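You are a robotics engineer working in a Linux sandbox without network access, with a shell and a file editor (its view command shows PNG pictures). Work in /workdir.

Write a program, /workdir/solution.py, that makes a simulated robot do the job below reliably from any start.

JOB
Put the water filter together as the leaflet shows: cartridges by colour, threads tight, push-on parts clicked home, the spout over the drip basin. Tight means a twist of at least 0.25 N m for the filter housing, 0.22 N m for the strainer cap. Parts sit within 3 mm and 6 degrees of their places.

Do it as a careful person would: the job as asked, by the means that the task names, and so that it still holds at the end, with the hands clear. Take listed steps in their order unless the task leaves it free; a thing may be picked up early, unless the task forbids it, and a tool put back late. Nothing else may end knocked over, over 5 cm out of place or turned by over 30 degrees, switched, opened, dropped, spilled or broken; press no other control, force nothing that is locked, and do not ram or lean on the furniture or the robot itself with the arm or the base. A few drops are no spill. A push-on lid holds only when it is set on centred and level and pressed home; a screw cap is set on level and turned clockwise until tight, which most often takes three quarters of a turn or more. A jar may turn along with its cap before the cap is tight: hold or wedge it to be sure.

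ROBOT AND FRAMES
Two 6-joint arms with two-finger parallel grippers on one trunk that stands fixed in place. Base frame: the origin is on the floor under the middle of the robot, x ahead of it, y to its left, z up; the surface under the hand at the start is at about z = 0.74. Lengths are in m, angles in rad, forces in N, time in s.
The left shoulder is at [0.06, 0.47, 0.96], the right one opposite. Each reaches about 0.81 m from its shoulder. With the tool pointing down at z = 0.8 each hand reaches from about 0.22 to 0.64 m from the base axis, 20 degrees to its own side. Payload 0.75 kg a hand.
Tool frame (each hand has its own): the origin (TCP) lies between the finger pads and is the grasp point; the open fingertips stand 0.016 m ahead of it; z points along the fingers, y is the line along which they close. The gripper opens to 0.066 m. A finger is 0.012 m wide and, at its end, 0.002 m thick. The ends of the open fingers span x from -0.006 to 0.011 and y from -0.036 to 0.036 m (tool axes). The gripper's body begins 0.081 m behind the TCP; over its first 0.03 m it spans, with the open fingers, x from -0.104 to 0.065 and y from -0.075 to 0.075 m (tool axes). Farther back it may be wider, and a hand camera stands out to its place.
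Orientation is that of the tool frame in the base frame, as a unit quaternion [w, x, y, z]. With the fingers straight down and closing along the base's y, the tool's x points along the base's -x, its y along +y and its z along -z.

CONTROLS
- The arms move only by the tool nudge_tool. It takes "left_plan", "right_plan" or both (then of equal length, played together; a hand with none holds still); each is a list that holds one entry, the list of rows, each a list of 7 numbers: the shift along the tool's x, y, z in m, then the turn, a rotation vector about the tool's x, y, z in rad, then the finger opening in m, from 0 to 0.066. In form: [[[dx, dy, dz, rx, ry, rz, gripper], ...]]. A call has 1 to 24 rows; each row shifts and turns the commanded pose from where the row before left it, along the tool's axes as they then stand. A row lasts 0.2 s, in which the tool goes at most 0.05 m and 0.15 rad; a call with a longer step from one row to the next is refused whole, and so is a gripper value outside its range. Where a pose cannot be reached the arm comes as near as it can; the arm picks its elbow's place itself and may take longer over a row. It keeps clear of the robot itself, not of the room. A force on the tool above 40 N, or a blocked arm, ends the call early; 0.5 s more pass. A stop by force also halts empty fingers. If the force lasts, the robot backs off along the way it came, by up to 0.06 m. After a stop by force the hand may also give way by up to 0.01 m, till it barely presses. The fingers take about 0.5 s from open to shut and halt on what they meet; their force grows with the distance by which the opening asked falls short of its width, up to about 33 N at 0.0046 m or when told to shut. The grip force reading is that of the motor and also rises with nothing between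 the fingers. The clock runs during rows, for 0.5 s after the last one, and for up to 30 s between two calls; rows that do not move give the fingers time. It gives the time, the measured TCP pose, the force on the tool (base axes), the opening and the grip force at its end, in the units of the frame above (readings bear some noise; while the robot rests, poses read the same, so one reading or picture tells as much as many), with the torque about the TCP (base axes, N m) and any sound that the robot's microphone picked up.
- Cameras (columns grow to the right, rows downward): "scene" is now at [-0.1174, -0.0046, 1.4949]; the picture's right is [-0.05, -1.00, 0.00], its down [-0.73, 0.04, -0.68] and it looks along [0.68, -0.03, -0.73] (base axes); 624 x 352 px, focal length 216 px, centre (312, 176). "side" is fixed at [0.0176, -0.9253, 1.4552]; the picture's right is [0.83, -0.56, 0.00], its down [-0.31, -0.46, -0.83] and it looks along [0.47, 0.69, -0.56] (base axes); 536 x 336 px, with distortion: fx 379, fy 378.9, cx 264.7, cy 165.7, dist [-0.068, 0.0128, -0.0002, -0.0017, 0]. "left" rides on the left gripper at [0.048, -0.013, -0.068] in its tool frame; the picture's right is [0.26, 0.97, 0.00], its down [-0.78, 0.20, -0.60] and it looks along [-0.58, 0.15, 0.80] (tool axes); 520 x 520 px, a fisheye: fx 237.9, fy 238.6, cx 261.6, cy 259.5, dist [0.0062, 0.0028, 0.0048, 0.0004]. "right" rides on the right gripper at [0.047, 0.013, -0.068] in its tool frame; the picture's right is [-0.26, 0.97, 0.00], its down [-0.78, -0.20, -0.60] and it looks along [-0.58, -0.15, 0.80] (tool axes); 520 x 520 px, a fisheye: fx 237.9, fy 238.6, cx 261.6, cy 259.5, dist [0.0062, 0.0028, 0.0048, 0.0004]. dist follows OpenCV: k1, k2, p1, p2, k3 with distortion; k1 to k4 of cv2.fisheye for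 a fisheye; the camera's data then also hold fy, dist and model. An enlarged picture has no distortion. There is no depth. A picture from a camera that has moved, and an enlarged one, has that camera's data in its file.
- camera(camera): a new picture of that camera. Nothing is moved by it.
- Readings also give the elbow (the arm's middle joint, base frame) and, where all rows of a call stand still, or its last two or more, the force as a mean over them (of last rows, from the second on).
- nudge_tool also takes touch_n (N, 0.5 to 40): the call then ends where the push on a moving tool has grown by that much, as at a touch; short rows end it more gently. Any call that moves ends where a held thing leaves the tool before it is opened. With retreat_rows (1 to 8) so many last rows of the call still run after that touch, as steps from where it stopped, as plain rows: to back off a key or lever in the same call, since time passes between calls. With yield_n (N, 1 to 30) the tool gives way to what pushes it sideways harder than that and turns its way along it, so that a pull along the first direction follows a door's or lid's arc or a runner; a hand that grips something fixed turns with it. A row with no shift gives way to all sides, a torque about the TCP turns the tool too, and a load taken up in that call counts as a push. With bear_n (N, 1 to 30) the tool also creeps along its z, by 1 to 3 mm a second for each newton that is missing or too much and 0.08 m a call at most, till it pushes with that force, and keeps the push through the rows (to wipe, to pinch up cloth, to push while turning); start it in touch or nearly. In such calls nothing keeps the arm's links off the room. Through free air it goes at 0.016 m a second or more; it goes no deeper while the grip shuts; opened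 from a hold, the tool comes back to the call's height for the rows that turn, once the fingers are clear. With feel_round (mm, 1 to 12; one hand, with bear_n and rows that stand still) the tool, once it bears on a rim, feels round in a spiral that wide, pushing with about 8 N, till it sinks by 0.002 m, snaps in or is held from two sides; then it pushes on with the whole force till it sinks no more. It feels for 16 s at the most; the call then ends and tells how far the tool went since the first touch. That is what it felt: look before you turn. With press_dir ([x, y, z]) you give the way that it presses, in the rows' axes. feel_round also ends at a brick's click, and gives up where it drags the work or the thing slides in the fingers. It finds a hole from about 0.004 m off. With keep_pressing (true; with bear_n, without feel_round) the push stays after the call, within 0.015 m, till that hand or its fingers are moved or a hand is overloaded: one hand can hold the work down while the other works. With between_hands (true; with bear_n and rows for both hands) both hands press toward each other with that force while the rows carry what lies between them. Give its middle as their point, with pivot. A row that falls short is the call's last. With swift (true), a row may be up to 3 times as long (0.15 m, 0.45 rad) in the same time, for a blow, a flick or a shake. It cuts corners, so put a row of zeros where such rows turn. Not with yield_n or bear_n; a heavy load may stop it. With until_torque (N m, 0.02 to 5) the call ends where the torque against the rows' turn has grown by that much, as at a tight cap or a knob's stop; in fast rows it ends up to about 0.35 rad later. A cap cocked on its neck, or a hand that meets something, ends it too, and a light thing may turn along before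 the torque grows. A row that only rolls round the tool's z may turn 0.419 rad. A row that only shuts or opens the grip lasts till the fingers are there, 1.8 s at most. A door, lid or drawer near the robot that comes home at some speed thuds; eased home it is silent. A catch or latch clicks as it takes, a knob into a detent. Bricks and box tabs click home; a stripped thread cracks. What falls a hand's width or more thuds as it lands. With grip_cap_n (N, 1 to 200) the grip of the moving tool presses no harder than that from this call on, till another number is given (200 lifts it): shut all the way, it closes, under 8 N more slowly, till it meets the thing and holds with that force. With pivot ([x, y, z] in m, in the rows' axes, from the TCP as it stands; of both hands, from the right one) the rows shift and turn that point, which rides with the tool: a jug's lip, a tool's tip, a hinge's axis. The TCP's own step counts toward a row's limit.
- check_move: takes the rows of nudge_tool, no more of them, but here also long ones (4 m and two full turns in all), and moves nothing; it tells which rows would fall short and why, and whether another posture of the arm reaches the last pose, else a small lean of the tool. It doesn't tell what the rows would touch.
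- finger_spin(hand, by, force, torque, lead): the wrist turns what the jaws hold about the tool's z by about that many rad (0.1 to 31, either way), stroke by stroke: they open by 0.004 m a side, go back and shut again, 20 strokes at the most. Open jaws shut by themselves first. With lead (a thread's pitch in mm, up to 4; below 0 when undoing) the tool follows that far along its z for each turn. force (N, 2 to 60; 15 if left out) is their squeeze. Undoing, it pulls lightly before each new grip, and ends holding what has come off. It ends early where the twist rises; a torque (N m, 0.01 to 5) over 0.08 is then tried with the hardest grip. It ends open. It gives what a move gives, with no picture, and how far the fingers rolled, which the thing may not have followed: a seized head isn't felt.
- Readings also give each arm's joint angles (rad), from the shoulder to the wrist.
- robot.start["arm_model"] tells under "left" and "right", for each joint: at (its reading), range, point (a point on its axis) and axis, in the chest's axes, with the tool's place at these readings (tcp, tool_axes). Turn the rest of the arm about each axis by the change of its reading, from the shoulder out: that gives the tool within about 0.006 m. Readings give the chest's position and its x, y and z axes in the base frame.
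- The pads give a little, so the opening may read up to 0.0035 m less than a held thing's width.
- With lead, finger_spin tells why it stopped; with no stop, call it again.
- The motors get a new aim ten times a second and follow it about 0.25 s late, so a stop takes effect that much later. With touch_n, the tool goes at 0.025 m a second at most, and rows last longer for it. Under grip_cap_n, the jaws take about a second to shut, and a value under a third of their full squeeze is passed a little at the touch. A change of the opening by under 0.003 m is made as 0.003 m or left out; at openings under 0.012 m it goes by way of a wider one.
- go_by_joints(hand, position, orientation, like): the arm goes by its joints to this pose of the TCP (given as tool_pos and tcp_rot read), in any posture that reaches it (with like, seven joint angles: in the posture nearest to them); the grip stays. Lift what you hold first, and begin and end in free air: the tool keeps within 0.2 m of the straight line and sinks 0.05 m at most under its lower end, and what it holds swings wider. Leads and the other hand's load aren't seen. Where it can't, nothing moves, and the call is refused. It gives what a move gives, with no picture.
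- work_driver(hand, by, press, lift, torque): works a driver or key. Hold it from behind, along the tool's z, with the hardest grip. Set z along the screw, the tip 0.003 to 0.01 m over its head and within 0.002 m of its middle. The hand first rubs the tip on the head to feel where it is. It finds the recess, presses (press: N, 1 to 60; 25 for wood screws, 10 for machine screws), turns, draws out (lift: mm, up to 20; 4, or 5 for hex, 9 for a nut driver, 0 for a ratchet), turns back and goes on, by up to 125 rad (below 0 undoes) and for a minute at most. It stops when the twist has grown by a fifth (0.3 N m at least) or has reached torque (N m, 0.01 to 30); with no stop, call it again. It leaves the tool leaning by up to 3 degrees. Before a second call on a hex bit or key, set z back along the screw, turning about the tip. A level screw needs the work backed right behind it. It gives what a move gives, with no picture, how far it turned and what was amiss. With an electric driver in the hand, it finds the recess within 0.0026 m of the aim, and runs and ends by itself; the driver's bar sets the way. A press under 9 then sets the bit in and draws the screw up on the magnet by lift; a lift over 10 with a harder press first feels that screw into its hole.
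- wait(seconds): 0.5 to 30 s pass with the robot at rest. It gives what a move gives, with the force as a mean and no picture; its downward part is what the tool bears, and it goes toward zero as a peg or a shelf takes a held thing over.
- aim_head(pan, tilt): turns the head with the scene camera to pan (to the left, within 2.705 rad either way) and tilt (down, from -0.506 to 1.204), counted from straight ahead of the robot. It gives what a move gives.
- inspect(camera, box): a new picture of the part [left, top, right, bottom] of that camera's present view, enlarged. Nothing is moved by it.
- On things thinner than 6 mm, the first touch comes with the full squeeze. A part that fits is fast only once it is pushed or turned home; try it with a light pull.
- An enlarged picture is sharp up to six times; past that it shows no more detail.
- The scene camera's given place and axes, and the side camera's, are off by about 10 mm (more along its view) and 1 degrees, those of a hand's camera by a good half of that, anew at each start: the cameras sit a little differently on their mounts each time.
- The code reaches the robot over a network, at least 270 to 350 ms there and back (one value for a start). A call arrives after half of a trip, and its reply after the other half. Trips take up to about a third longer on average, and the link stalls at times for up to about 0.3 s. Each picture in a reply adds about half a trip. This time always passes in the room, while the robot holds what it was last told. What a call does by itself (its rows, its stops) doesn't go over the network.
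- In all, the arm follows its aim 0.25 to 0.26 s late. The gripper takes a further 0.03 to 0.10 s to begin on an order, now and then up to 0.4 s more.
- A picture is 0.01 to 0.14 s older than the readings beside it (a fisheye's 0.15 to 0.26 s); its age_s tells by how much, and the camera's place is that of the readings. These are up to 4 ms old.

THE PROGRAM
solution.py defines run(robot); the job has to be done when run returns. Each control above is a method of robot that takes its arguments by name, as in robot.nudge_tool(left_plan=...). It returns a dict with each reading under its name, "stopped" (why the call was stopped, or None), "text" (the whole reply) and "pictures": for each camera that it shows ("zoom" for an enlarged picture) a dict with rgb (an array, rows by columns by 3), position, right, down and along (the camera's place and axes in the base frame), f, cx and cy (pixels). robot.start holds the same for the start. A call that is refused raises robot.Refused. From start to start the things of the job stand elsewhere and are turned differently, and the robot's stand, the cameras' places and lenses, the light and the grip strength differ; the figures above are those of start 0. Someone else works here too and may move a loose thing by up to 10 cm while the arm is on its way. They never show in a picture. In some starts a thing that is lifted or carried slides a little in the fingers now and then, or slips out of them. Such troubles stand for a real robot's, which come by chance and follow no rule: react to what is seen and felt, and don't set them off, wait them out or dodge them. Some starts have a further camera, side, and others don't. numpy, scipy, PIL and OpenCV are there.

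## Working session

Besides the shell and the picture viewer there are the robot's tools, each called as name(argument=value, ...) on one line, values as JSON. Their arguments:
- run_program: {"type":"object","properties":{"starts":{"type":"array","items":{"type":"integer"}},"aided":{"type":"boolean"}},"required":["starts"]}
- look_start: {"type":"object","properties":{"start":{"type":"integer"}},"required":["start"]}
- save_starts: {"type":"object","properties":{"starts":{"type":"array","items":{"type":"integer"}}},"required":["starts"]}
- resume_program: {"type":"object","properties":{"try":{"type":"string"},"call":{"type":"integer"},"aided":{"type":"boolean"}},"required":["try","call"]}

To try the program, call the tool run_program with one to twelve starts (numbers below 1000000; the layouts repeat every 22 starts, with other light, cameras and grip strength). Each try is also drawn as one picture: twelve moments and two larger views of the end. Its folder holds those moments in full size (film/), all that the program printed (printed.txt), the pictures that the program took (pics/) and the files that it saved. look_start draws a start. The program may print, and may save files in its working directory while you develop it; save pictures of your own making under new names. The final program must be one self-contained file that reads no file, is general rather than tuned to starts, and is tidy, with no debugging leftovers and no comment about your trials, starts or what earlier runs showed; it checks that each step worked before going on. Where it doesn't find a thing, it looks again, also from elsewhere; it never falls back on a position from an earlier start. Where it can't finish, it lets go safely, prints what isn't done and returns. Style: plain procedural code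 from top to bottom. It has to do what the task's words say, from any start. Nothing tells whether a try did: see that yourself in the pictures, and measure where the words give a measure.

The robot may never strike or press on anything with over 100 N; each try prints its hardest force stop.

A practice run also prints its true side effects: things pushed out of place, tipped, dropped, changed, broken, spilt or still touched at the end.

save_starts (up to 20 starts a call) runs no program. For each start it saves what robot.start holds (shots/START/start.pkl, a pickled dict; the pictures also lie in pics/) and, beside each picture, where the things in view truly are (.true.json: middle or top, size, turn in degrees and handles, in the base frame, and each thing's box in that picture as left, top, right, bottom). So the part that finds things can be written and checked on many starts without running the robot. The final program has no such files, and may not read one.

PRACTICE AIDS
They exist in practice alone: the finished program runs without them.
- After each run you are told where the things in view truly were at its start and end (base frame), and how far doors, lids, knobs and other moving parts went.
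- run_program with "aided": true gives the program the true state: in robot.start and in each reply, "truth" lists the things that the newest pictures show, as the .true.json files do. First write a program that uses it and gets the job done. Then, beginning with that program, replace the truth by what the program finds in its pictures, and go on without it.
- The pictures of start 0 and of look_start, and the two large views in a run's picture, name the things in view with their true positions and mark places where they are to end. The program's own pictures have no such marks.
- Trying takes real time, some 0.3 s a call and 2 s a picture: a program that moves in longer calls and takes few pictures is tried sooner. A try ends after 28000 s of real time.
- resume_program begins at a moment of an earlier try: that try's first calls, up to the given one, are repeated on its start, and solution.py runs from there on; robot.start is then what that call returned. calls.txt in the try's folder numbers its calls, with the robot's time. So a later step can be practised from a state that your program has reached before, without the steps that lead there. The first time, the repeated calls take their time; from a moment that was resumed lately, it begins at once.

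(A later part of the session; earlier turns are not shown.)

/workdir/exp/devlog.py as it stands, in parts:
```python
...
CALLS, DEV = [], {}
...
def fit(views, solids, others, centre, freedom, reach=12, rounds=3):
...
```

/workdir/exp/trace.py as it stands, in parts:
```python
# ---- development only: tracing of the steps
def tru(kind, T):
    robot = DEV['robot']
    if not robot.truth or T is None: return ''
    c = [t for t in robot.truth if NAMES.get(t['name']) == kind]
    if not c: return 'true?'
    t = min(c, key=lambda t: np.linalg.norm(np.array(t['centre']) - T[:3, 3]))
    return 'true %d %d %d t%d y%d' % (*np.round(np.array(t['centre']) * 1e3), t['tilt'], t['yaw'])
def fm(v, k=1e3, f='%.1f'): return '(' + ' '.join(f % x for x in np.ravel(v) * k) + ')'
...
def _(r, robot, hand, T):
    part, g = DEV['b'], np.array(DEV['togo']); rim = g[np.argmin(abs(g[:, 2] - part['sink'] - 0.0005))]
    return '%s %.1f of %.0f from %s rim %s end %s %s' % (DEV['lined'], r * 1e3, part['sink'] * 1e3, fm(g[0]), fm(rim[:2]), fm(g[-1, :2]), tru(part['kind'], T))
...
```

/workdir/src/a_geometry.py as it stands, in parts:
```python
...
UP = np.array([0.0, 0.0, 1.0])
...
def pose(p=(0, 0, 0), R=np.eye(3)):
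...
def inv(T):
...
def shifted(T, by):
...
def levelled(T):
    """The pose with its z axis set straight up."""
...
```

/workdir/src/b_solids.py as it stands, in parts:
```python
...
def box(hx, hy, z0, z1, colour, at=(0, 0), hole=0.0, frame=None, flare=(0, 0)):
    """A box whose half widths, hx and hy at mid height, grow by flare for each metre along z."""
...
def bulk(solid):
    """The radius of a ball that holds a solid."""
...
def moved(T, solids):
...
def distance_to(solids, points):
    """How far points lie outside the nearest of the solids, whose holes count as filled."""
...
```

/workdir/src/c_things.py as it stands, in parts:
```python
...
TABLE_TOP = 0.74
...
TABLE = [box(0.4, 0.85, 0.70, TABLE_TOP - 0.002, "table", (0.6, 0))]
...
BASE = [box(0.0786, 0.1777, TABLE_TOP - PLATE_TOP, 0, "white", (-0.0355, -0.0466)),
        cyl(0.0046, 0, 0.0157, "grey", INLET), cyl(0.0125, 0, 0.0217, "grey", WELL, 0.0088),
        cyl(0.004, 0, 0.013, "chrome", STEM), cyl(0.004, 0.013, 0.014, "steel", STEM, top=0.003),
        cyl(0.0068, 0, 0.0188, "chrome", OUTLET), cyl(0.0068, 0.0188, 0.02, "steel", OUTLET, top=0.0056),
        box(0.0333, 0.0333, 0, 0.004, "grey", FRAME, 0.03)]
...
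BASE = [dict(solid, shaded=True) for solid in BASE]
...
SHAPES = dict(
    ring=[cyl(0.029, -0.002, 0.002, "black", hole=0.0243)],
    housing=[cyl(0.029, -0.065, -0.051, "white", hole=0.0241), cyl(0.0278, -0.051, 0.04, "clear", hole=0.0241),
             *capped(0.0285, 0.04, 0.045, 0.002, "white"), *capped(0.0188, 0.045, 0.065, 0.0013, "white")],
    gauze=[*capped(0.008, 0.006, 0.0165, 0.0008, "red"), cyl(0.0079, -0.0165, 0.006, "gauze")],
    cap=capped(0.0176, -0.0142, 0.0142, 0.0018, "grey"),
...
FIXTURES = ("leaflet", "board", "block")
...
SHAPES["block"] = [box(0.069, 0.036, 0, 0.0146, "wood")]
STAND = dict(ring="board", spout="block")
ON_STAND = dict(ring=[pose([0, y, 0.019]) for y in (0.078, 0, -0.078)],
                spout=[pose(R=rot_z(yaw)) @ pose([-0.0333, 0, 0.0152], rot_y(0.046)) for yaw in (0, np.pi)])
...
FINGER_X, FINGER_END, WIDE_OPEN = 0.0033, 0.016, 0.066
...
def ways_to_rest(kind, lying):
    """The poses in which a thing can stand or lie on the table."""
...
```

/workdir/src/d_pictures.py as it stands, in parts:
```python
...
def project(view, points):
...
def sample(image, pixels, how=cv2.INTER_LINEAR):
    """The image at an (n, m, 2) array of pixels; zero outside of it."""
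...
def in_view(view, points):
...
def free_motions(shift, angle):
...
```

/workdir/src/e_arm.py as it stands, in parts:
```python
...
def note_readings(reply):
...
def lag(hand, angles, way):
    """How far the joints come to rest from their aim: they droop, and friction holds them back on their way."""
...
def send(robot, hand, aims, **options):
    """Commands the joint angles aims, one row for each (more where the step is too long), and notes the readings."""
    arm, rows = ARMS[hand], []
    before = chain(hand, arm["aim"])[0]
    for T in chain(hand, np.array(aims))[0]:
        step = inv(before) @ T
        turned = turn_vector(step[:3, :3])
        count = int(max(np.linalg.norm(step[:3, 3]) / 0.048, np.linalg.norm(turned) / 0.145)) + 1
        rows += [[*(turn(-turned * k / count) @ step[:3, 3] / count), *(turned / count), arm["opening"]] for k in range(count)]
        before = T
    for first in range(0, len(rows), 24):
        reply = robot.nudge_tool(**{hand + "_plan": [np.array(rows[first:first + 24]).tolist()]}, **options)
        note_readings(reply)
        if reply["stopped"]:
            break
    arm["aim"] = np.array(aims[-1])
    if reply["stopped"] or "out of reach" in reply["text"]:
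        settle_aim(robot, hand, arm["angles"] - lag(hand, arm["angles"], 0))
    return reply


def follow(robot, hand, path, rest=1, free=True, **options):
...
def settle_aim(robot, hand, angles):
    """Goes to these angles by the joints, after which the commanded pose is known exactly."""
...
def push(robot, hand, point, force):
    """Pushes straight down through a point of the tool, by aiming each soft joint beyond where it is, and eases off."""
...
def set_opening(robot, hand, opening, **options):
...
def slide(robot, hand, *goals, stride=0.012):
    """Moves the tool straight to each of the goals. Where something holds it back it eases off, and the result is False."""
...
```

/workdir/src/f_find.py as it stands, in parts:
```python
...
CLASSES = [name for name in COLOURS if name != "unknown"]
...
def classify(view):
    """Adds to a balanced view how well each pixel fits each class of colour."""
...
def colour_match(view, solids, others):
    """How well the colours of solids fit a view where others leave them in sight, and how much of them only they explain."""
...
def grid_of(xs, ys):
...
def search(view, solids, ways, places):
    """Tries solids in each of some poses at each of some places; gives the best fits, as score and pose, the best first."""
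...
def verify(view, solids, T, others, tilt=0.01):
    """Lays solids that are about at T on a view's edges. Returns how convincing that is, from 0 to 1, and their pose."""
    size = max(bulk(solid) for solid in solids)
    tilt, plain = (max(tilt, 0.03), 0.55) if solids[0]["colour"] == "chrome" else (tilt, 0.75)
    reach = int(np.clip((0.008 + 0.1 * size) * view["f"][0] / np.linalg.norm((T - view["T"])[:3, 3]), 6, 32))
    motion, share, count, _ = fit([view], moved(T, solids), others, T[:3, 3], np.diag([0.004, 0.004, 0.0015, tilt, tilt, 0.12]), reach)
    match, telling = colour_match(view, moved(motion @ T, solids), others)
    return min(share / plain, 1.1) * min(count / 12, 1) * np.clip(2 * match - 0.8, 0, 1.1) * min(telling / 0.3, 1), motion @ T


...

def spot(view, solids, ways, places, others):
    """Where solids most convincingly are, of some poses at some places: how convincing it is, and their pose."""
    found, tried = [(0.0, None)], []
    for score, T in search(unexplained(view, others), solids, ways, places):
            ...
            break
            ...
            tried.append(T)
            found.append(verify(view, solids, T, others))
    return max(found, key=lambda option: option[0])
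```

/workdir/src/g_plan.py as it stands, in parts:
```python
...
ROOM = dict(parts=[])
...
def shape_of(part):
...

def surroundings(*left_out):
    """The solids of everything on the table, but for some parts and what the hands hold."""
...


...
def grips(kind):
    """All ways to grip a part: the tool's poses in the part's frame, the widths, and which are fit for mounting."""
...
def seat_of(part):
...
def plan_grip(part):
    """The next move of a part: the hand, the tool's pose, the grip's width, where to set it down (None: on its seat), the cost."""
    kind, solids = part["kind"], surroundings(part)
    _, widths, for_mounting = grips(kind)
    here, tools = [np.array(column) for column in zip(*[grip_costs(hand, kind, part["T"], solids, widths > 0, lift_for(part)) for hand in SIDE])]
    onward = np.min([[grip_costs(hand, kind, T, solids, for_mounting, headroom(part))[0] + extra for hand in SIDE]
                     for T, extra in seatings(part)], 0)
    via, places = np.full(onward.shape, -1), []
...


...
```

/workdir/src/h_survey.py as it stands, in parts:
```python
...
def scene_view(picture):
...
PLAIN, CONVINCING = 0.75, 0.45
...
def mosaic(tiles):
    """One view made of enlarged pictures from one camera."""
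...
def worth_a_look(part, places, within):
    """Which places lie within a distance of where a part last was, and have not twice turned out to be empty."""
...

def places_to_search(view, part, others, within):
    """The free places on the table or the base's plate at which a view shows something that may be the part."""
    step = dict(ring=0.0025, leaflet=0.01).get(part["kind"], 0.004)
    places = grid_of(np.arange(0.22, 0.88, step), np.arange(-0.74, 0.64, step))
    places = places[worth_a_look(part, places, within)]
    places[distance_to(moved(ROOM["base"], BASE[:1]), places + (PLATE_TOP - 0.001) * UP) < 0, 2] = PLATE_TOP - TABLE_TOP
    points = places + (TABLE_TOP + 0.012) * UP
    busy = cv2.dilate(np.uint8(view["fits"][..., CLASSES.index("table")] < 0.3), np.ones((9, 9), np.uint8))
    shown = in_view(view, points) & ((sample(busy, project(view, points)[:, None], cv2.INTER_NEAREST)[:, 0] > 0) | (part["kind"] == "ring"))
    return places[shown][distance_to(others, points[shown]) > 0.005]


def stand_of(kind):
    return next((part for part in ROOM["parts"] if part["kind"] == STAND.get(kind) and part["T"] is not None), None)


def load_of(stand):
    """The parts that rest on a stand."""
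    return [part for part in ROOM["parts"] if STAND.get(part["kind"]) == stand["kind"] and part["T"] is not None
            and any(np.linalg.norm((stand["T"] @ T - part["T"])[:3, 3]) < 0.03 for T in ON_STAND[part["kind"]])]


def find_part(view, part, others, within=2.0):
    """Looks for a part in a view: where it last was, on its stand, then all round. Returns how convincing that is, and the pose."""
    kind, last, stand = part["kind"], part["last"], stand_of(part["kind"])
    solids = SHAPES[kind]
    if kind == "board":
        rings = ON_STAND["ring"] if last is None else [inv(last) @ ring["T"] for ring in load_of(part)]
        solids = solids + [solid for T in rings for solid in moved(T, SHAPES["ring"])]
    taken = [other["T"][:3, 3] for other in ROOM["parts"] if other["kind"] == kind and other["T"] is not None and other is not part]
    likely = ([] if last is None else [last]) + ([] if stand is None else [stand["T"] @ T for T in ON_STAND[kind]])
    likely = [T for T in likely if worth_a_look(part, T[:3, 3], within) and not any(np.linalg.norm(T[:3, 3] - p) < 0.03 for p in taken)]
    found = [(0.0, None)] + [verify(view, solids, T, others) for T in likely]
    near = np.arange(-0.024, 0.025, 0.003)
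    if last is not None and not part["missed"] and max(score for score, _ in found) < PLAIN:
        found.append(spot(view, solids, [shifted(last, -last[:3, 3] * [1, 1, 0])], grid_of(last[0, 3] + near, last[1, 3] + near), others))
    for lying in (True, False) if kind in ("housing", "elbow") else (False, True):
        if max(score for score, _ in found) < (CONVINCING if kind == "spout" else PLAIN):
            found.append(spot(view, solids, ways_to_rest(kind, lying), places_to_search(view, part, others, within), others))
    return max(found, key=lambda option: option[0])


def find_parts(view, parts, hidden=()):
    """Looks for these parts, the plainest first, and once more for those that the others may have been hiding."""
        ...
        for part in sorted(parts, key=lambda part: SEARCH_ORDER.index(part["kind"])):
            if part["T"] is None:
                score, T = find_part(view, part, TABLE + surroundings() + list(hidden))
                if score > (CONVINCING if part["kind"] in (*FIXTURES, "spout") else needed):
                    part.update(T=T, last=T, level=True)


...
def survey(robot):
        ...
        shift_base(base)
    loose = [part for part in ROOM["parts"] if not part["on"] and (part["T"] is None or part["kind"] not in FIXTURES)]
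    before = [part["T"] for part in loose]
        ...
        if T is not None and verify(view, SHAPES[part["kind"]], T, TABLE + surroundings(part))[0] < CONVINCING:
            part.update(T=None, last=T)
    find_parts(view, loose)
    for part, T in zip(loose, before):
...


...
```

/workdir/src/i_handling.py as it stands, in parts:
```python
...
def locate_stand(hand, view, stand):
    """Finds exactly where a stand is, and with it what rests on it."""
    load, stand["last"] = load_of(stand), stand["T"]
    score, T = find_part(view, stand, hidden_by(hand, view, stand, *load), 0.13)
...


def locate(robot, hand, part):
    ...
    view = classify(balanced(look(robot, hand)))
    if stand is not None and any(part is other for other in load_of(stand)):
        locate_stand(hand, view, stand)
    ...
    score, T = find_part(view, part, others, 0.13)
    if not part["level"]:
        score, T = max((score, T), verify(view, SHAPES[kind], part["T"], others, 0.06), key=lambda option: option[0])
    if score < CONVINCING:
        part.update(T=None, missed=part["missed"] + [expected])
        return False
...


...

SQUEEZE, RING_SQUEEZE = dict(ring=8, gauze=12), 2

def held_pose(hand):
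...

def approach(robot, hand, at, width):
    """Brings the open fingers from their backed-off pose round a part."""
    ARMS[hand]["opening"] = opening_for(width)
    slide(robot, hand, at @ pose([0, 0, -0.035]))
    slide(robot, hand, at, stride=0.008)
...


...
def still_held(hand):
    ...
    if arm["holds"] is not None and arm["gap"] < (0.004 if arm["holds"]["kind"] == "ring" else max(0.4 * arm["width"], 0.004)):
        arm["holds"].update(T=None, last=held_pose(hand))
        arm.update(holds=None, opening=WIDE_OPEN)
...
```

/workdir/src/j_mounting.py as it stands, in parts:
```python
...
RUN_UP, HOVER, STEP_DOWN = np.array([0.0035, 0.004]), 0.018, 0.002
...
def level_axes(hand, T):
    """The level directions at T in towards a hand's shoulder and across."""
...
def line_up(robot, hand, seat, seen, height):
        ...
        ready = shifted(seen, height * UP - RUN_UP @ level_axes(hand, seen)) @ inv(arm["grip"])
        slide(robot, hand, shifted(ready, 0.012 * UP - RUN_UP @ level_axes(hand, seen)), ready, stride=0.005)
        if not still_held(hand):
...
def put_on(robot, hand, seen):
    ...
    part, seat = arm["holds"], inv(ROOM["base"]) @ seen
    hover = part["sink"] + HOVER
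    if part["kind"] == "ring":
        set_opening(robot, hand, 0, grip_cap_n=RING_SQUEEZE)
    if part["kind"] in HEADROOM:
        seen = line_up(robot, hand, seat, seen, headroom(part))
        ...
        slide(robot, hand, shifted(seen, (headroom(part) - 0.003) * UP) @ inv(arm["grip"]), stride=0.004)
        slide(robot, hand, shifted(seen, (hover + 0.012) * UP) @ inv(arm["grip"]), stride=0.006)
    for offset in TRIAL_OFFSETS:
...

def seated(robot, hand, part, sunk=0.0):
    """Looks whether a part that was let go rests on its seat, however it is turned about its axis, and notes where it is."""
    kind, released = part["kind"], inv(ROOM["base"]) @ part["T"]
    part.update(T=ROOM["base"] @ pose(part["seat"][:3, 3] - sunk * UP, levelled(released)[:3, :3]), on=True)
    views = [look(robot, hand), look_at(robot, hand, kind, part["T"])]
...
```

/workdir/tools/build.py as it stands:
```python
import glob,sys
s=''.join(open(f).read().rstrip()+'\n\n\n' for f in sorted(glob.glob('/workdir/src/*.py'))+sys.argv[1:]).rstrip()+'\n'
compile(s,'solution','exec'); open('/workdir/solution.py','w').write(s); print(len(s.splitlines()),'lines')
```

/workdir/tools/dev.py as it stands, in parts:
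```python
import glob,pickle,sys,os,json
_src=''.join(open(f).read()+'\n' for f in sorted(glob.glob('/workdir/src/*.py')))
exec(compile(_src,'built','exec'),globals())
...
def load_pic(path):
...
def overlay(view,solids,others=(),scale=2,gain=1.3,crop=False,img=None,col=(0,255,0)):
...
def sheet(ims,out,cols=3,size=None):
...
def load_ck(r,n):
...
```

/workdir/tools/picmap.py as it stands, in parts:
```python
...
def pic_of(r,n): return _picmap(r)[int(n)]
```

```bash
cd /workdir; python3 - <<'EOF'
def sub(p,a,b,n=1):
    s=open(p).read(); assert s.count(a)>=1,(p,a); open(p,'w').write(s.replace(a,b))
def between(p,a,b,new):
    s=open(p).read(); i=s.index(a); j=s.index(b,i) if b else len(s); open(p,'w').write(s[:i]+new+s[j:])
# ---- stands, supports, lost parts
p='src/g_plan.py'
sub(p,'''def surroundings(*left_out):''','''def whereabouts(part):
    """Where a part is or, if it has gone missing, where it last was; None if it was never seen."""
    return part["last"] if part["T"] is None else part["T"]


def stand_of(kind):
    return next((part for part in ROOM["parts"] if part["kind"] == STAND.get(kind) and part["T"] is not None), None)


def rests_on(stand, part):
    if stand is None or STAND.get(part["kind"]) != stand["kind"] or whereabouts(part) is None:
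        return False
    return any(np.linalg.norm((whereabouts(stand) @ T - whereabouts(part))[:3, 3]) < 0.012 for T in ON_STAND[part["kind"]])


def surroundings(*left_out):''')
sub(p,'''    kind, solids = part["kind"], surroundings(part)
    _, widths, for_mounting = grips(kind)
    here,''','''    kind, solids = part["kind"], surroundings(part)
    if kind == "ring" and stand_of(kind) is not None:
        solids = solids + moved(stand_of(kind)["T"], RIB_ENDS)
    _, widths, for_mounting = grips(kind)
    here,''')
sub('src/c_things.py','''STAND = dict(''','''RIB_ENDS = [box(0.004, 0.007, 0.005, 0.03, "wood", (x, y)) for x in (-0.032, 0.032) for y in (-0.078, 0, 0.078)]
STAND = dict(''')
p='src/h_survey.py'
between(p,'def places_to_search(','def find_parts(','''def places_to_search(view, part, others, within):
    """The free places on the table, the base's plate or a stand at which a view shows something that may be the part."""
    step = dict(ring=0.0025, leaflet=0.01).get(part["kind"], 0.004)
    places = grid_of(np.arange(0.22, 0.88, step), np.arange(-0.74, 0.64, step))
    places = places[worth_a_look(part, places, within)]
    stands = [shape_of(stand)[0] for stand in map(stand_of, STAND) if stand is not None and part["kind"] not in FIXTURES]
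    for slab in moved(ROOM["base"], BASE[:1]) + stands:
        top = slab["T"][2, 3] + slab["half"][2]
        places[distance_to([slab], places + (top - 0.001) * UP) < 0, 2] = top - TABLE_TOP
    points = places + (TABLE_TOP + 0.012) * UP
    shown = in_view(view, points) if len(points) else []
    if part["kind"] == "ring" or not any(shown):
        return places[shown]
    busy = cv2.dilate(np.uint8(view["fits"][..., CLASSES.index("table")] < 0.3), np.ones((9, 9), np.uint8))
    shown &= sample(busy, project(view, points)[:, None], cv2.INTER_NEAREST)[:, 0] > 0
    return places[shown][distance_to(others, points[shown]) > 0.005]


def likely_poses(part, within):
    """Where to look for a part first: where it last was, on its stand and, if it was lost near its seat, on that."""
    kind, last, stand = part["kind"], part["last"], stand_of(part["kind"])
    likely = [] if stand is None else [stand["T"] @ T for T in ON_STAND[kind]]
    if last is not None:
        likely.append(last)
        if "seat" in part and np.linalg.norm((seat_of(part) - last)[:2, 3]) < 0.06:
            likely += [pose(seat_of(part)[:3, 3] + share * part["sink"] * UP, levelled(last)[:3, :3]) for share in (0, 0.5, 1)]
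    taken = [other["T"][:3, 3] for other in ROOM["parts"] if other["kind"] == kind and other["T"] is not None and other is not part]
    return [T for T in likely if worth_a_look(part, T[:3, 3], within) and not any(np.linalg.norm(T[:3, 3] - p) < 0.03 for p in taken)]


def find_part(view, part, others, within=2.0):
    """Looks for a part in a view: where it is likely to be, then all round. Returns how convincing that is, and the pose."""
    kind, last, tilt = part["kind"], part["last"], 0.01 if part["level"] else 0.1
    solids = SHAPES[kind]
    if kind == "board":
        rings = ON_STAND["ring"] if last is None else [inv(last) @ whereabouts(ring) for ring in ROOM["parts"] if rests_on(part, ring)]
        solids = solids + [solid for T in rings for solid in moved(T, SHAPES["ring"])]
    found = [(0.0, None)] + [verify(view, solids, T, others, tilt) for T in likely_poses(part, within)]
    near = np.arange(-0.024, 0.025, 0.003)
    if last is not None and not part["missed"] and max(score for score, _ in found) < PLAIN:
        found.append(spot(view, solids, [shifted(last, -last[:3, 3] * [1, 1, 0])], grid_of(last[0, 3] + near, last[1, 3] + near), others, tilt))
    for lying in (True, False) if kind in ("housing", "elbow") else (False, True):
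        if max(score for score, _ in found) < (CONVINCING if kind == "spout" else PLAIN):
            found.append(spot(view, solids, ways_to_rest(kind, lying), places_to_search(view, part, others, within), others, tilt))
    return max(found, key=lambda option: option[0])


''')
sub(p,'part.update(T=T, last=T, level=True)','part.update(T=T, last=T)')
sub(p,'''if not part["on"] and (part["T"] is None or part["kind"] not in FIXTURES)]''','''if not part["on"]]''')
sub(p,'''            part.update(T=None, last=T)
    find_parts''','''            part.update(T=None, last=T, level=part["kind"] in FIXTURES)
    find_parts''')
sub(p,'''        if part["T"] is None:
            part["T"] = T
''','''        if part["T"] is None and T is not None:
            part.update(T=T, level=True)
''')
p='src/f_find.py'
sub(p,'def spot(view, solids, ways, places, others):','def spot(view, solids, ways, places, others, tilt=0.01):')
sub(p,'found.append(verify(view, solids, T, others))','found.append(verify(view, solids, T, others, tilt))')
sub(p,'''    motion, share, count, _ = fit([view], moved(T, solids), others, T[:3, 3], np.diag([0.004, 0.004, 0.0015, tilt, tilt, 0.12]), reach)''',
'''    freedom = np.diag([0.004, 0.004, 0.0012 + 0.03 * tilt, tilt, tilt, 0.12])
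    motion, share, count, _ = fit([view], moved(T, solids), others, T[:3, 3], freedom, reach)''')
p='src/i_handling.py'
sub(p,'''    load, stand["last"] = load_of(stand), stand["T"]''','''    load, stand["last"] = [part for part in ROOM["parts"] if part["T"] is not None and rests_on(stand, part)], stand["T"]''')
sub(p,'''    if stand is not None and any(part is other for other in load_of(stand)):''','''    if rests_on(stand, part):''')
sub(p,'''    if not part["level"]:
        score, T = max((score, T), verify(view, SHAPES[kind], part["T"], others, 0.06), key=lambda option: option[0])
''','')
sub(p,'''        part.update(T=None, missed=part["missed"] + [expected])''','''        part.update(T=None, level=False, missed=part["missed"] + [expected])''')
sub(p,'''SQUEEZE, RING_SQUEEZE = dict(ring=8, gauze=12), 2''','''SQUEEZE = dict(ring=8, gauze=12)''')
sub(p,'''        arm["holds"].update(T=None, last=held_pose(hand))''','''        arm["holds"].update(T=None, last=held_pose(hand), level=False)''')
sub(p,'''    approach(robot, hand, at, width)
    set_opening(robot, hand, 0, grip_cap_n=SQUEEZE''','''    approach(robot, hand, at, width)
    if part["kind"] == "ring" and not rests_on(stand_of("ring"), part):
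        push(robot, hand, np.array([FINGER_X, 0, FINGER_END]), TOUCH)
    set_opening(robot, hand, 0, grip_cap_n=SQUEEZE''')
sub(p,'''SQUEEZE = dict(ring=8, gauze=12)''','''SQUEEZE, TOUCH = dict(ring=8, gauze=12), 4''')
p='src/e_arm.py'
sub(p,'''        settle_aim(robot, hand, arm["angles"] - lag(hand, arm["angles"], 0))
    return reply''','''        settle_aim(robot, hand, arm["angles"] - lag(hand, arm["angles"], 0))
    if "left the tool" in str(reply["stopped"]):
        note_readings(robot.nudge_tool(**{hand + "_plan": [[[0] * 7] * 3]}, grip_cap_n=200))
    return reply''')
p='src/j_mounting.py'
sub(p,'''    hover = part["sink"] + HOVER
    if part["kind"] == "ring":
        set_opening(robot, hand, 0, grip_cap_n=RING_SQUEEZE)
''','''    hover = part["sink"] + HOVER * (0.55 if part["kind"] == "ring" else 1)
''')
sub(p,'''        slide(robot, hand, shifted(seen, (hover + 0.012) * UP) @ inv(arm["grip"]), stride=0.006)''','''        slide(robot, hand, shifted(seen, (hover + 0.003) * UP) @ inv(arm["grip"]), stride=0.006)''')
sub(p,'''shifted(ready, 0.012 * UP - RUN_UP @ level_axes(hand, seen))''','''shifted(ready, (0.005 if kind == "ring" else 0.012) * UP - RUN_UP @ level_axes(hand, seen))''')
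sub(p,'def seated(robot, hand, part, sunk=0.0):','def seated(robot, hand, part):')
sub(p,'part["seat"][:3, 3] - sunk * UP, levelled','part["seat"][:3, 3], levelled')
sub('exp/trace.py',"""    part, g = DEV['b'], np.array(DEV['togo']);""","""    print(robot.n, DEV['b']['kind'], hand, DEV['lined'], '%.1f' % (r * 1e3), *[fm(g) for g in DEV['togo']], file=LOWERLOG)
    part, g = DEV['b'], np.array(DEV['togo']);""")
sub('exp/trace.py',"def tru(","LOWERLOG = open('lowerlog.txt', 'w', buffering=1)\ndef tru(")
EOF
cat >> tools/dev.py <<'EOF'
def survey_view(r,first):
    """the mosaic of a survey whose first tile is this call; needs ROOM['scene_error']"""
    return classify(mosaic([scene_view(load_pic(pic_of(r,first+k))) for k in range(6)]))
EOF
cat > /tmp/t5.py <<'EOF'
exec(open('/workdir/tools/dev.py').read()); exec(open('/workdir/tools/truthparts.py').read())
sys.path.insert(0,'tools'); from truthtab import things
load_ck('021_70',51); view=survey_view('021_70',8)
sp=[p for p in ROOM['parts'] if p['kind']=='spout'][0]; bl=stand_of('spout'); others=TABLE+surroundings()
ims=[]
for T in [bl['T']@T for T in ON_STAND['spout']]:
    sc,X=verify(view,SHAPES['spout'],T,others); m,share,count,_=fit([view],moved(X,SHAPES['spout']),others,X[:3,3],free_motions(.001,.001),6)
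    print(sc,share,count,colour_match(view,moved(X,SHAPES['spout']),others))
    ims.append(overlay(view,moved(X,SHAPES['spout'])+shape_of(bl),TABLE,scale=2,crop=True))
sheet(ims,'view/a.png',2,500)
EOF
python3 /tmp/t5.py
```

```text
Traceback (most recent call last):
  File "/tmp/t5.py", line 6, in <module>
    for T in [bl['T']@T for T in ON_STAND['spout']]:
                                 ^^^^^^^^
NameError: name 'ON_STAND' is not defined
```

View /workdir/view/a.png

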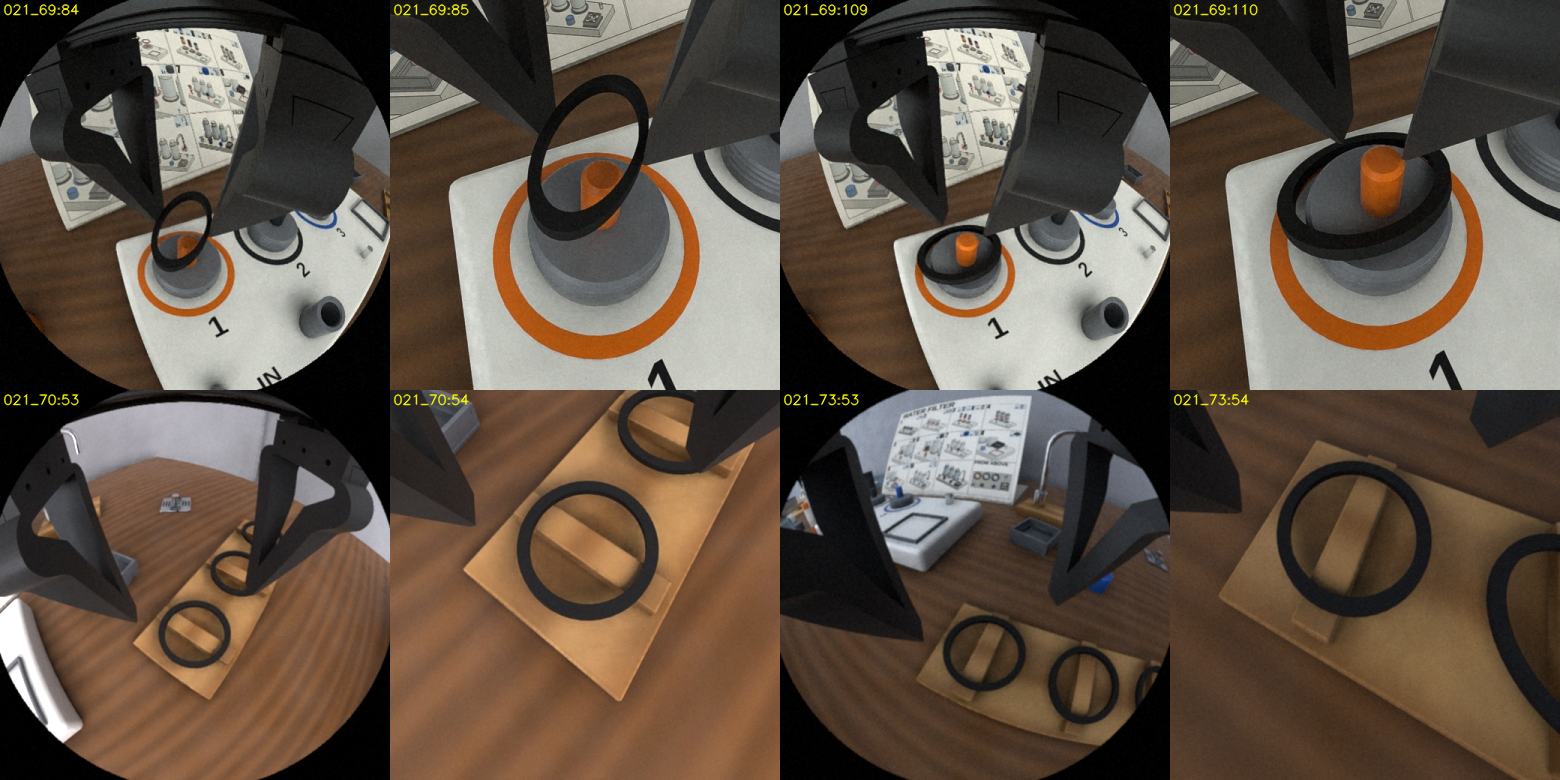

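```bash
cd /workdir; cat > tools/ed.py <<'EOF'
import glob
def _find(a):
    hits=[p for p in sorted(glob.glob('/workdir/src/*.py')) if a in open(p).read()]
    assert len(hits)==1,(hits,a); return hits[0]
def sub(a,b,p=None):
    p=p or _find(a); s=open(p).read(); assert s.count(a)==1,(s.count(a),p,a); open(p,'w').write(s.replace(a,b))
def between(a,b,new,p=None):
    p=p or _find(a); s=open(p).read(); i=s.index(a); j=s.index(b,i+1) if b else len(s); open(p,'w').write(s[:i]+new+s[j:])
def redef(name,new):
    """replaces the def called name"""
    import re
    p=_find('def %s('%name); s=open(p).read(); i=s.index('def %s('%name); m=re.search(r'\n\n\n(?=\S)',s[i:]); j=i+m.start() if m else len(s.rstrip())
    open(p,'w').write(s[:i]+new.strip('\n')+s[j:])
EOF
grep -n "RIB_ENDS\|STAND = " src/c_things.py | cut -c1-80; python3 - <<'EOF'
s=open('/workdir/src/c_things.py').read()
i=s.index('ON_RIB_ENDS'); j=s.index('STAND = dict(',i)
open('/workdir/src/c_things.py','w').write(s[:i]+'ON_'+s[j:])
EOF
python3 /tmp/t5.py
```

```text
52:RIB_ENDS = [box(0.004, 0.007, 0.005, 0.03, "wood", (x, y)) for x in (-0.032, 
53:STAND = dict(ring="board", spout="block")
54:ON_RIB_ENDS = [box(0.004, 0.007, 0.005, 0.03, "wood", (x, y)) for x in (-0.03
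55:STAND = dict(ring=[pose([0, y, 0.019]) for y in (0.078, 0, -0.078)],
0.07007839822545651 0.11238101047572448 129.20164954801663 (np.float64(0.5747614335324861), np.float64(0.3581359931257898))
0.42048762814682467 0.516545920757154 128.6080166372922 (np.float64(0.6237563960336695), np.float64(0.47936015455506825))
```

View /workdir/view/a.png

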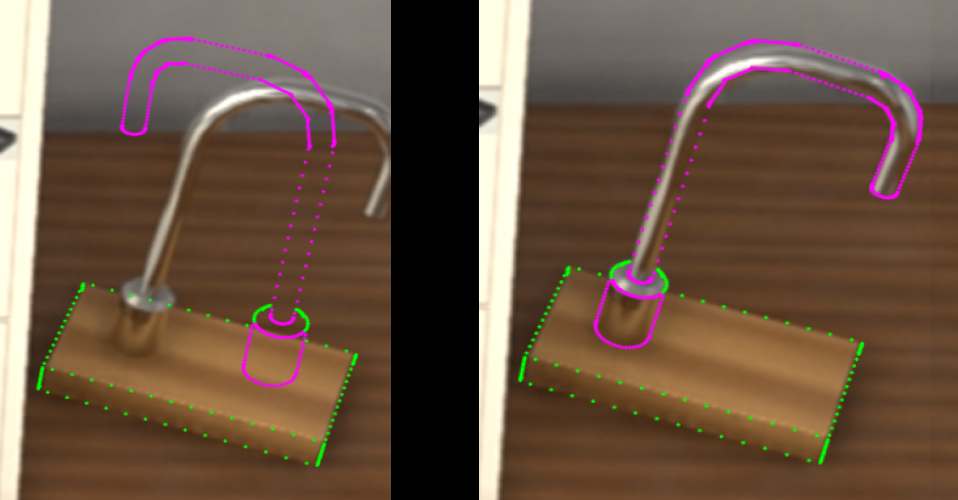

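```bash
cd /workdir; python3 - <<'EOF'
exec(open('tools/ed.py').read())
redef('verify','''
def verify(view, solids, T, others, tilt=0.01):
    """Lays solids that are about at T on a view's edges. Returns how convincing that is, from 0 to about 1, and their pose.

    Chrome has faint edges and takes on the colours round it, so it is judged by its outline above all.
    """
    chrome = solids[0]["colour"] == "chrome"
    tilt, size = max(tilt, 0.03 * chrome), max(bulk(solid) for solid in solids)
    reach = int(np.clip((0.008 + 0.1 * size) * view["f"][0] / np.linalg.norm((T - view["T"])[:3, 3]), 6, 32))
    freedom = np.diag([0.004, 0.004, 0.0012 + 0.03 * tilt, tilt, tilt, 0.12])
    motion, share, count, _ = fit([view], moved(T, solids), others, T[:3, 3], freedom, reach)
    match, telling = colour_match(view, moved(motion @ T, solids), others)
    edges = min((share / 0.52) ** 2 if chrome else share / 0.75, 1.1) * min(count / 12, 1)
    return edges * np.clip(2 * match - (0.5 if chrome else 0.8), 0, 1.1) * min(telling / 0.3, 1), motion @ T
''')
EOF
python3 /tmp/t5.py; python3 tools/build.py exp/devlog.py exp/trace.py
```

```text
0.02920991425764677 0.11238101047572448 129.20164954801663 (np.float64(0.5747614335324861), np.float64(0.3581359931257898))
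0.7382999808419983 0.516545920757154 128.6080166372922 (np.float64(0.6237563960336695), np.float64(0.47936015455506825))
2249 lines
```

run_program(starts=[69,70,73,77], aided=true)

```text
start 69: the program ran to its end; ended at 747 s after 418 calls; force stops 0; side effects: none; picture: runs/022_start69/film.png
truly, at the start (base frame, m): seal ring middle [0.411, -0.27, 0.759], turned -76.0 degrees; sediment cartridge middle [0.55, 0.274, 0.784], turned 157.0 degrees; seal ring middle [0.43, -0.346, 0.759], turned -76.0 degrees; carbon cartridge middle [0.625, 0.35, 0.784], turned -113.0 degrees; seal ring middle [0.448, -0.422, 0.759], turned -76.0 degrees; membrane cartridge middle [0.439, 0.263, 0.784], turned -28.0 degrees; gauze strainer middle [0.516, 0.335, 0.756], turned -102.0 degrees; drip basin middle [0.593, -0.346, 0.75], turned -97.0 degrees; drip grid middle [0.592, -0.249, 0.75], turned -71.0 degrees; filter housing middle [0.334, 0.231, 0.769], turned -104.0 degrees; filter housing middle [0.489, 0.454, 0.769], turned -82.0 degrees; filter housing middle [0.396, 0.402, 0.769], turned -107.0 degrees; strainer cap middle [0.389, -0.059, 0.754], turned 96.0 degrees; inlet elbow middle [0.685, 0.413, 0.75], turned -56.0 degrees; tap knob middle [0.734, -0.447, 0.751], turned 155.0 degrees; swan-neck spout middle [0.689, -0.336, 0.835], turned 9.0 degrees
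truly, at the end (base frame, m): seal ring middle [0.411, -0.27, 0.759], turned -76.0 degrees; sediment cartridge middle [0.55, 0.274, 0.784], turned 157.0 degrees; seal ring middle [0.56, 0.034, 0.786], turned 156.0 degrees; carbon cartridge middle [0.625, 0.35, 0.784], turned -113.0 degrees; seal ring middle [0.559, 0.115, 0.776], turned 62.0 degrees; membrane cartridge middle [0.439, 0.263, 0.784], turned -28.0 degrees; gauze strainer middle [0.516, 0.335, 0.756], turned -102.0 degrees; drip basin middle [0.593, -0.346, 0.75], turned -97.0 degrees; drip grid middle [0.592, -0.249, 0.75], turned -71.0 degrees; filter housing middle [0.334, 0.231, 0.769], turned -104.0 degrees; filter housing middle [0.489, 0.454, 0.769], turned -82.0 degrees; filter housing middle [0.396, 0.402, 0.769], turned -107.0 degrees; strainer cap middle [0.389, -0.059, 0.754], turned 96.0 degrees; inlet elbow middle [0.685, 0.413, 0.75], turned -56.0 degrees; tap knob middle [0.734, -0.447, 0.751], turned 155.0 degrees; swan-neck spout middle [0.689, -0.336, 0.835], turned 9.0 degrees
Not done: ring, ring, sediment, carbon, membrane, housing, housing, housing, gauze, cap, knob, elbow, basin, grid, spout

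start 70: the program ran to its end; ended at 903 s after 542 calls; force stops 0; side effects: none; picture: runs/022_start70/film.png
truly, at the start (base frame, m): seal ring middle [0.439, -0.321, 0.759], turned -82.0 degrees; sediment cartridge middle [0.57, 0.278, 0.784], turned -72.0 degrees; seal ring middle [0.45, -0.398, 0.759], turned -82.0 degrees; carbon cartridge middle [0.52, 0.416, 0.784], turned -36.0 degrees; seal ring middle [0.46, -0.475, 0.759], turned -82.0 degrees; membrane cartridge middle [0.505, 0.322, 0.784], turned 68.0 degrees; gauze strainer middle [0.476, 0.48, 0.756], turned 62.0 degrees; drip basin middle [0.56, -0.3, 0.75], turned -73.0 degrees; drip grid middle [0.621, -0.47, 0.75], turned 43.0 degrees; filter housing middle [0.366, 0.008, 0.769], turned 18.0 degrees; filter housing middle [0.723, 0.356, 0.769], turned -72.0 degrees; filter housing middle [0.293, 0.096, 0.769], turned 157.0 degrees; strainer cap middle [0.323, 0.301, 0.754], turned 135.0 degrees; inlet elbow middle [0.583, 0.212, 0.75], turned 50.0 degrees; tap knob middle [0.308, -0.177, 0.751], turned -136.0 degrees; swan-neck spout middle [0.759, -0.325, 0.835], turned -24.0 degrees
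truly, at the end (base frame, m): 
Not done: ring, ring, ring, sediment, carbon, membrane, housing, housing, housing, gauze, cap, knob, elbow, basin, grid, spout

start 73: the program ran to its end; ended at 1024 s after 608 calls; force stops 2, the hardest at 40 N; side effects: none; picture: runs/022_start73/film.png
truly, at the start (base frame, m): seal ring middle [0.386, -0.294, 0.759], turned -89.0 degrees; sediment cartridge middle [0.469, 0.223, 0.784], turned -74.0 degrees; seal ring middle [0.387, -0.372, 0.759], turned -89.0 degrees; carbon cartridge middle [0.699, 0.254, 0.784], turned -79.0 degrees; seal ring middle [0.388, -0.45, 0.759], turned -89.0 degrees; membrane cartridge middle [0.546, 0.261, 0.784], turned 44.0 degrees; gauze strainer middle [0.328, -0.025, 0.756], turned 50.0 degrees; drip basin middle [0.576, -0.295, 0.75], turned -107.0 degrees; drip grid middle [0.662, -0.544, 0.75], turned 174.0 degrees; filter housing middle [0.389, 0.465, 0.769], turned -169.0 degrees; filter housing middle [0.772, 0.29, 0.769], turned 95.0 degrees; filter housing middle [0.362, 0.27, 0.769], turned 90.0 degrees; strainer cap middle [0.445, 0.373, 0.754], turned -103.0 degrees; inlet elbow middle [0.663, 0.379, 0.75], turned 157.0 degrees; tap knob middle [0.519, -0.386, 0.751], turned 87.0 degrees; swan-neck spout middle [0.68, -0.324, 0.835], turned -12.0 degrees
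truly, at the end (base frame, m): seal ring middle [0.54, 0.126, 0.776], turned 85.0 degrees; sediment cartridge middle [0.469, 0.223, 0.784], turned -74.0 degrees; seal ring middle [0.374, -0.375, 0.759], turned -94.0 degrees; carbon cartridge middle [0.699, 0.254, 0.784], turned -79.0 degrees; seal ring middle [0.39, -0.444, 0.755], turned -84.0 degrees; membrane cartridge middle [0.546, 0.261, 0.784], turned 44.0 degrees; gauze strainer middle [0.328, -0.025, 0.756], turned 50.0 degrees; drip basin middle [0.576, -0.295, 0.75], turned -107.0 degrees; drip grid middle [0.662, -0.544, 0.75], turned 174.0 degrees; filter housing middle [0.389, 0.465, 0.769], turned -169.0 degrees; filter housing middle [0.772, 0.29, 0.769], turned 95.0 degrees; filter housing middle [0.362, 0.27, 0.769], turned 90.0 degrees; strainer cap middle [0.445, 0.373, 0.754], turned -103.0 degrees; inlet elbow middle [0.663, 0.379, 0.75], turned 157.0 degrees; tap knob middle [0.519, -0.386, 0.751], turned 87.0 degrees; swan-neck spout middle [0.68, -0.324, 0.835], turned -12.0 degrees
Not done: ring, ring, sediment, carbon, membrane, housing, housing, housing, gauze, cap, knob, elbow, basin, grid, spout

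start 77: the program ran to its end; ended at 986 s after 583 calls; force stops 0; side effects: none; picture: runs/022_start77/film.png
truly, at the start (base frame, m): seal ring middle [0.369, -0.173, 0.759], turned -86.0 degrees; sediment cartridge middle [0.568, 0.286, 0.784], turned -160.0 degrees; seal ring middle [0.375, -0.251, 0.759], turned -86.0 degrees; carbon cartridge middle [0.404, 0.373, 0.784], turned -114.0 degrees; seal ring middle [0.38, -0.329, 0.759], turned -86.0 degrees; membrane cartridge middle [0.629, 0.233, 0.784], turned -89.0 degrees; gauze strainer middle [0.515, 0.352, 0.756], turned 55.0 degrees; drip basin middle [0.498, -0.354, 0.75], turned -89.0 degrees; drip grid middle [0.484, -0.267, 0.75], turned -52.0 degrees; filter housing middle [0.304, 0.267, 0.769], turned 177.0 degrees; filter housing middle [0.734, 0.312, 0.769], turned -141.0 degrees; filter housing middle [0.46, 0.257, 0.769], turned 141.0 degrees; strainer cap middle [0.368, -0.066, 0.754], turned 122.0 degrees; inlet elbow middle [0.645, 0.416, 0.75], turned -41.0 degrees; tap knob middle [0.517, -0.528, 0.751], turned 1.0 degrees; swan-neck spout middle [0.687, -0.239, 0.835], turned -6.0 degrees
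truly, at the end (base frame, m): seal ring middle [0.369, -0.173, 0.759], turned -86.0 degrees; sediment cartridge middle [0.568, 0.286, 0.784], turned -160.0 degrees; seal ring middle [0.375, -0.251, 0.759], turned -86.0 degrees; carbon cartridge middle [0.404, 0.373, 0.784], turned -114.0 degrees; seal ring middle [0.559, 0.116, 0.776], turned 0.0 degrees; membrane cartridge middle [0.629, 0.233, 0.784], turned -89.0 degrees; gauze strainer middle [0.515, 0.352, 0.756], turned 55.0 degrees; drip basin middle [0.498, -0.354, 0.75], turned -89.0 degrees; drip grid middle [0.484, -0.267, 0.75], turned -52.0 degrees; filter housing middle [0.304, 0.267, 0.769], turned 177.0 degrees; filter housing middle [0.734, 0.312, 0.769], turned -141.0 degrees; filter housing middle [0.46, 0.257, 0.769], turned 141.0 degrees; strainer cap middle [0.368, -0.066, 0.754], turned 122.0 degrees; inlet elbow middle [0.645, 0.416, 0.75], turned -41.0 degrees; tap knob middle [0.517, -0.528, 0.751], turned 1.0 degrees; swan-neck spout middle [0.687, -0.239, 0.835], turned -6.0 degrees
Not done: ring, ring, ring, sediment, carbon, membrane, housing, housing, housing, gauze, cap, knob, elbow, basin, grid, spout
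```

```bash
cd /workdir; cat > tools/lg.sh <<'EOF'
#!/bin/bash
# lg.sh run_start [from-pattern] : compact log
sed -n '/get_ready/,$p' /workdir/runs/${1/_/_start}/log.txt | sed 's/nudge_tool stopped=stopped in //; s/; the commanded.*//; s/\([0-9]\) \([0-9]*\)s\]/\1]/' | awk '/plan_grip/{h=$0; next} {if(h)print h; h=""; print}' | cut -c1-${2:-140}
EOF
chmod +x tools/lg.sh; tools/lg.sh 022_69 | head -40; tools/lg.sh 022_77 | sed -n '4,20p'; head -5 runs/022_start69/lowerlog.txt
```

```text
[51] get_ready True =====
[51] plan_grip ring (441 -420 758) right w58 0/-86 via (270 -90 742) c8.8
[59] take True gap 27.4 true 449 -423 800 t1 y-75
[65] put_down (270 -90 742)
[65] plan_grip ring (270 -90 742) left w58 14/-20 via None c2.2
[78] push 4 F (-4 11 8) moved (0.0 0.2 0.0)
   [80] row 3 (left hand): the held thing left the tool
[82] slide HELD BACK (0.5 -0.8 -26.6)
[82] still_held LOST
[82] take False gap 0.0 true 279 -93 742 t0 y11
[91] survey 3s ring(267 -88 752)
[91] find_again ring (267 -88 752)
[91] plan_grip ring (267 -88 752) left w58 14/-39 via None c1.3
[95] locate True (267 -88 752) -> (273 -88 743)
[102] push 4 F (-3 7 7) moved (0.4 0.1 -0.1)
[104] take True gap 27.7 true 281 -94 779 t0 y10
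[108] see_grip UNSEEN(0.0 0.0 0.0)(0.0 0.0 0.0)
[121] lower 15/-5 c3 15.2 of 15 from (5.9 4.2 26.0) rim (-0.2 0.3) end (1.1 0.1) true 560 115 790 t1 y66
[131] lower 15/-5 c3 17.6 of 15 from (4.2 5.3 26.0) rim (-1.2 0.0) end (-0.2 -0.1) true 558 116 793 t1 y66
[142] lower 15/-3 c3 18.0 of 15 from (3.5 3.4 25.7) rim (-1.0 0.5) end (0.8 0.3) true 560 115 793 t1 y66
[153] lower 15/-4 c3 15.8 of 15 from (3.5 5.1 24.9) rim (0.4 0.2) end (0.7 0.2) true 559 115 791 t1 y66
[170] lower 15/-3 c6 16.1 of 15 from (2.5 5.4 25.2) rim (0.5 -0.5) end (0.5 -0.5) true 558 114 791 t1 y61
[182] lower 15/-4 c3 15.9 of 15 from (3.7 3.8 25.3) rim (0.0 -1.2) end (0.8 -1.3) true 559 114 791 t1 y61
[194] lower 15/-3 c3 12.8 of 15 from (5.7 3.3 24.4) rim (0.9 -0.1) end (0.8 -0.3) true 558 115 788 t1 y61
[198] see_grip UNSEEN(0.0 0.0 0.0)(0.0 0.0 0.0)
[211] lower 15/-4 c3 15.9 of 15 from (1.9 5.0 29.2) rim (0.9 -1.3) end (0.9 -1.3) true 560 113 789 t18 y61
[215] see_grip (1.5 -0.0 1.9)(-0.2 17.3 0.2)
[226] lower 34/-4 c9 20.1 of 15 from (4.1 5.1 24.7) rim (0.2 1.0) end (1.3 0.1) true 559 114 796 t0 y61
[239] lower 35/-4 c3 0.4 of 15 from (4.6 4.0 25.1) rim (-1.1 -0.2) end (-0.2 -0.6) true 559 115 776 t0 y62
[244] seated True (-0.1 -0.1 0.1) tilt 0.0 turn -150.5 true 559 115 776 t0 y62
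[244] mount_part ring True =====
[244] plan_grip ring (428 -345 760) right w58 37/154 via None c6.4
[257] take True gap 27.7 true 427 -346 797 t0 y-76
[262] see_grip UNSEEN(0.0 0.0 0.0)(0.0 0.0 0.0)
[277] lower 37/4 c3 15.9 of 15 from (1.9 4.5 24.2) rim (-0.6 -1.0) end (-0.4 -1.4) true 559 29 792 t1 y160
[289] lower 37/3 c3 13.5 of 15 from (5.3 5.4 25.8) rim (0.1 -0.4) end (-0.5 -0.5) true 558 30 790 t0 y159
[301] lower 38/4 c3 21.4 of 15 from (2.8 3.8 28.5) rim (-1.1 0.0) end (-0.1 -0.4) true 559 31 798 t1 y160
[314] lower 37/3 c3 15.2 of 15 from (4.1 4.5 26.5) rim (-0.4 -0.3) end (-0.5 -0.6) true 558 30 792 t1 y160
[325] lower 37/4 c3 14.0 of 15 from (5.0 4.0 22.9) rim (0.3 0.1) end (0.1 -0.1) true 559 30 791 t0 y159
[336] lower 37/4 c3 17.0 of 15 from (4.5 1.8 25.5) rim (-0.7 -0.1) end (-0.1 -0.2) true 558 31 793 t1 y159
[65] put_down (270 -90 742)
[65] plan_grip ring (270 -90 742) left w58 14/-20 via None c2.2
[76] push 4 F (-1 6 6) moved (0.4 -0.5 -0.6)
[78] take True gap 27.8 true 271 -96 781 t1 y-56
[82] see_grip UNSEEN(0.0 0.0 0.0)(0.0 0.0 0.0)
[87] see_grip (-3.7 0.3 0.6)(-0.0 -0.4 0.0)
[96] lower 14/5 c6 16.5 of 15 from (2.7 3.8 24.3) rim (-0.3 -0.2) end (-0.3 -0.2) true 559 115 792 t1 y4
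[108] lower 14/4 c3 15.4 of 15 from (4.6 4.3 25.9) rim (0.9 -0.7) end (0.9 -0.7) true 559 115 791 t1 y4
[120] lower 14/3 c3 16.6 of 15 from (3.3 3.3 25.9) rim (-0.6 -0.1) end (0.7 -0.3) true 561 114 792 t1 y4
[132] lower 14/4 c3 13.8 of 15 from (3.9 4.6 25.4) rim (0.2 -0.0) end (0.2 -0.4) true 559 115 789 t1 y4
[146] lower 14/3 c3 12.7 of 15 from (3.8 4.6 25.2) rim (-0.2 -0.5) end (0.1 -0.7) true 559 114 788 t0 y4
[158] lower 14/4 c3 15.9 of 15 from (4.9 3.8 26.3) rim (-0.4 -0.7) end (1.2 -0.9) true 560 114 792 t0 y4
[170] lower 15/4 c3 13.9 of 15 from (5.5 2.8 26.4) rim (-0.5 -0.7) end (0.2 -0.7) true 558 115 790 t1 y4
[187] lower 14/3 c6 13.3 of 15 from (3.2 4.5 27.8) rim (-0.5 -0.8) end (-0.7 -0.8) true 559 114 789 t1 y4
[201] lower 15/5 c6 15.7 of 15 from (3.7 4.9 24.1) rim (-0.1 -0.1) end (0.8 -0.8) true 558 114 791 t0 y4
[211] lower 16/3 c3 17.5 of 15 from (3.8 3.0 25.8) rim (-0.7 -0.2) end (0.0 -0.3) true 560 115 793 t1 y4
[223] lower 16/4 c3 14.9 of 15 from (5.8 3.3 27.2) rim (1.0 -0.5) end (1.0 -0.5) true 560 115 791 t1 y4
121 ring left 15/-5 c3 15.2 (5.9 4.2 26.0) (3.4 2.7 22.3) (2.7 2.4 21.1) (1.7 0.6 18.4) (0.3 0.5 16.9) (-0.2 0.3 15.6) (0.2 -0.0 15.9) (0.4 0.2 15.0) (1.1 0.1 15.2) (1.1 0.1 15.2)
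131 ring left 15/-5 c3 17.6 (4.2 5.3 26.0) (1.9 3.8 22.7) (1.4 2.0 20.7) (1.1 0.5 19.2) (-1.2 0.0 16.6) (-0.4 0.2 17.3) (-0.2 -0.1 17.6) (-0.2 -0.1 17.6)
142 ring left 15/-3 c3 18.0 (3.5 3.4 25.7) (2.3 2.6 23.7) (0.8 1.6 20.9) (1.6 0.3 21.3) (-1.0 0.5 16.9) (-0.9 0.4 17.1) (-0.3 0.2 17.4) (0.8 0.3 18.0) (0.8 0.3 18.0)
153 ring left 15/-4 c3 15.8 (3.5 5.1 24.9) (2.0 4.0 22.7) (2.1 3.7 21.4) (1.5 2.0 19.4) (0.4 1.2 17.4) (0.3 0.2 16.7) (0.4 0.2 15.6) (0.7 0.2 15.8) (0.7 0.2 15.8)
170 ring left 15/-3 c6 16.1 (2.5 5.4 25.2) (0.7 4.2 23.6) (1.3 2.8 23.6) (-0.2 2.1 21.5) (0.4 0.4 21.9) (1.5 0.3 22.2) (0.1 -0.1 18.7) (0.3 -0.4 18.8) (-0.2 -0.4 17.5) (-0.1 -0.4 16.3) (0.5 -0.5 16.1) (0.5 -0.5 16.1)
```

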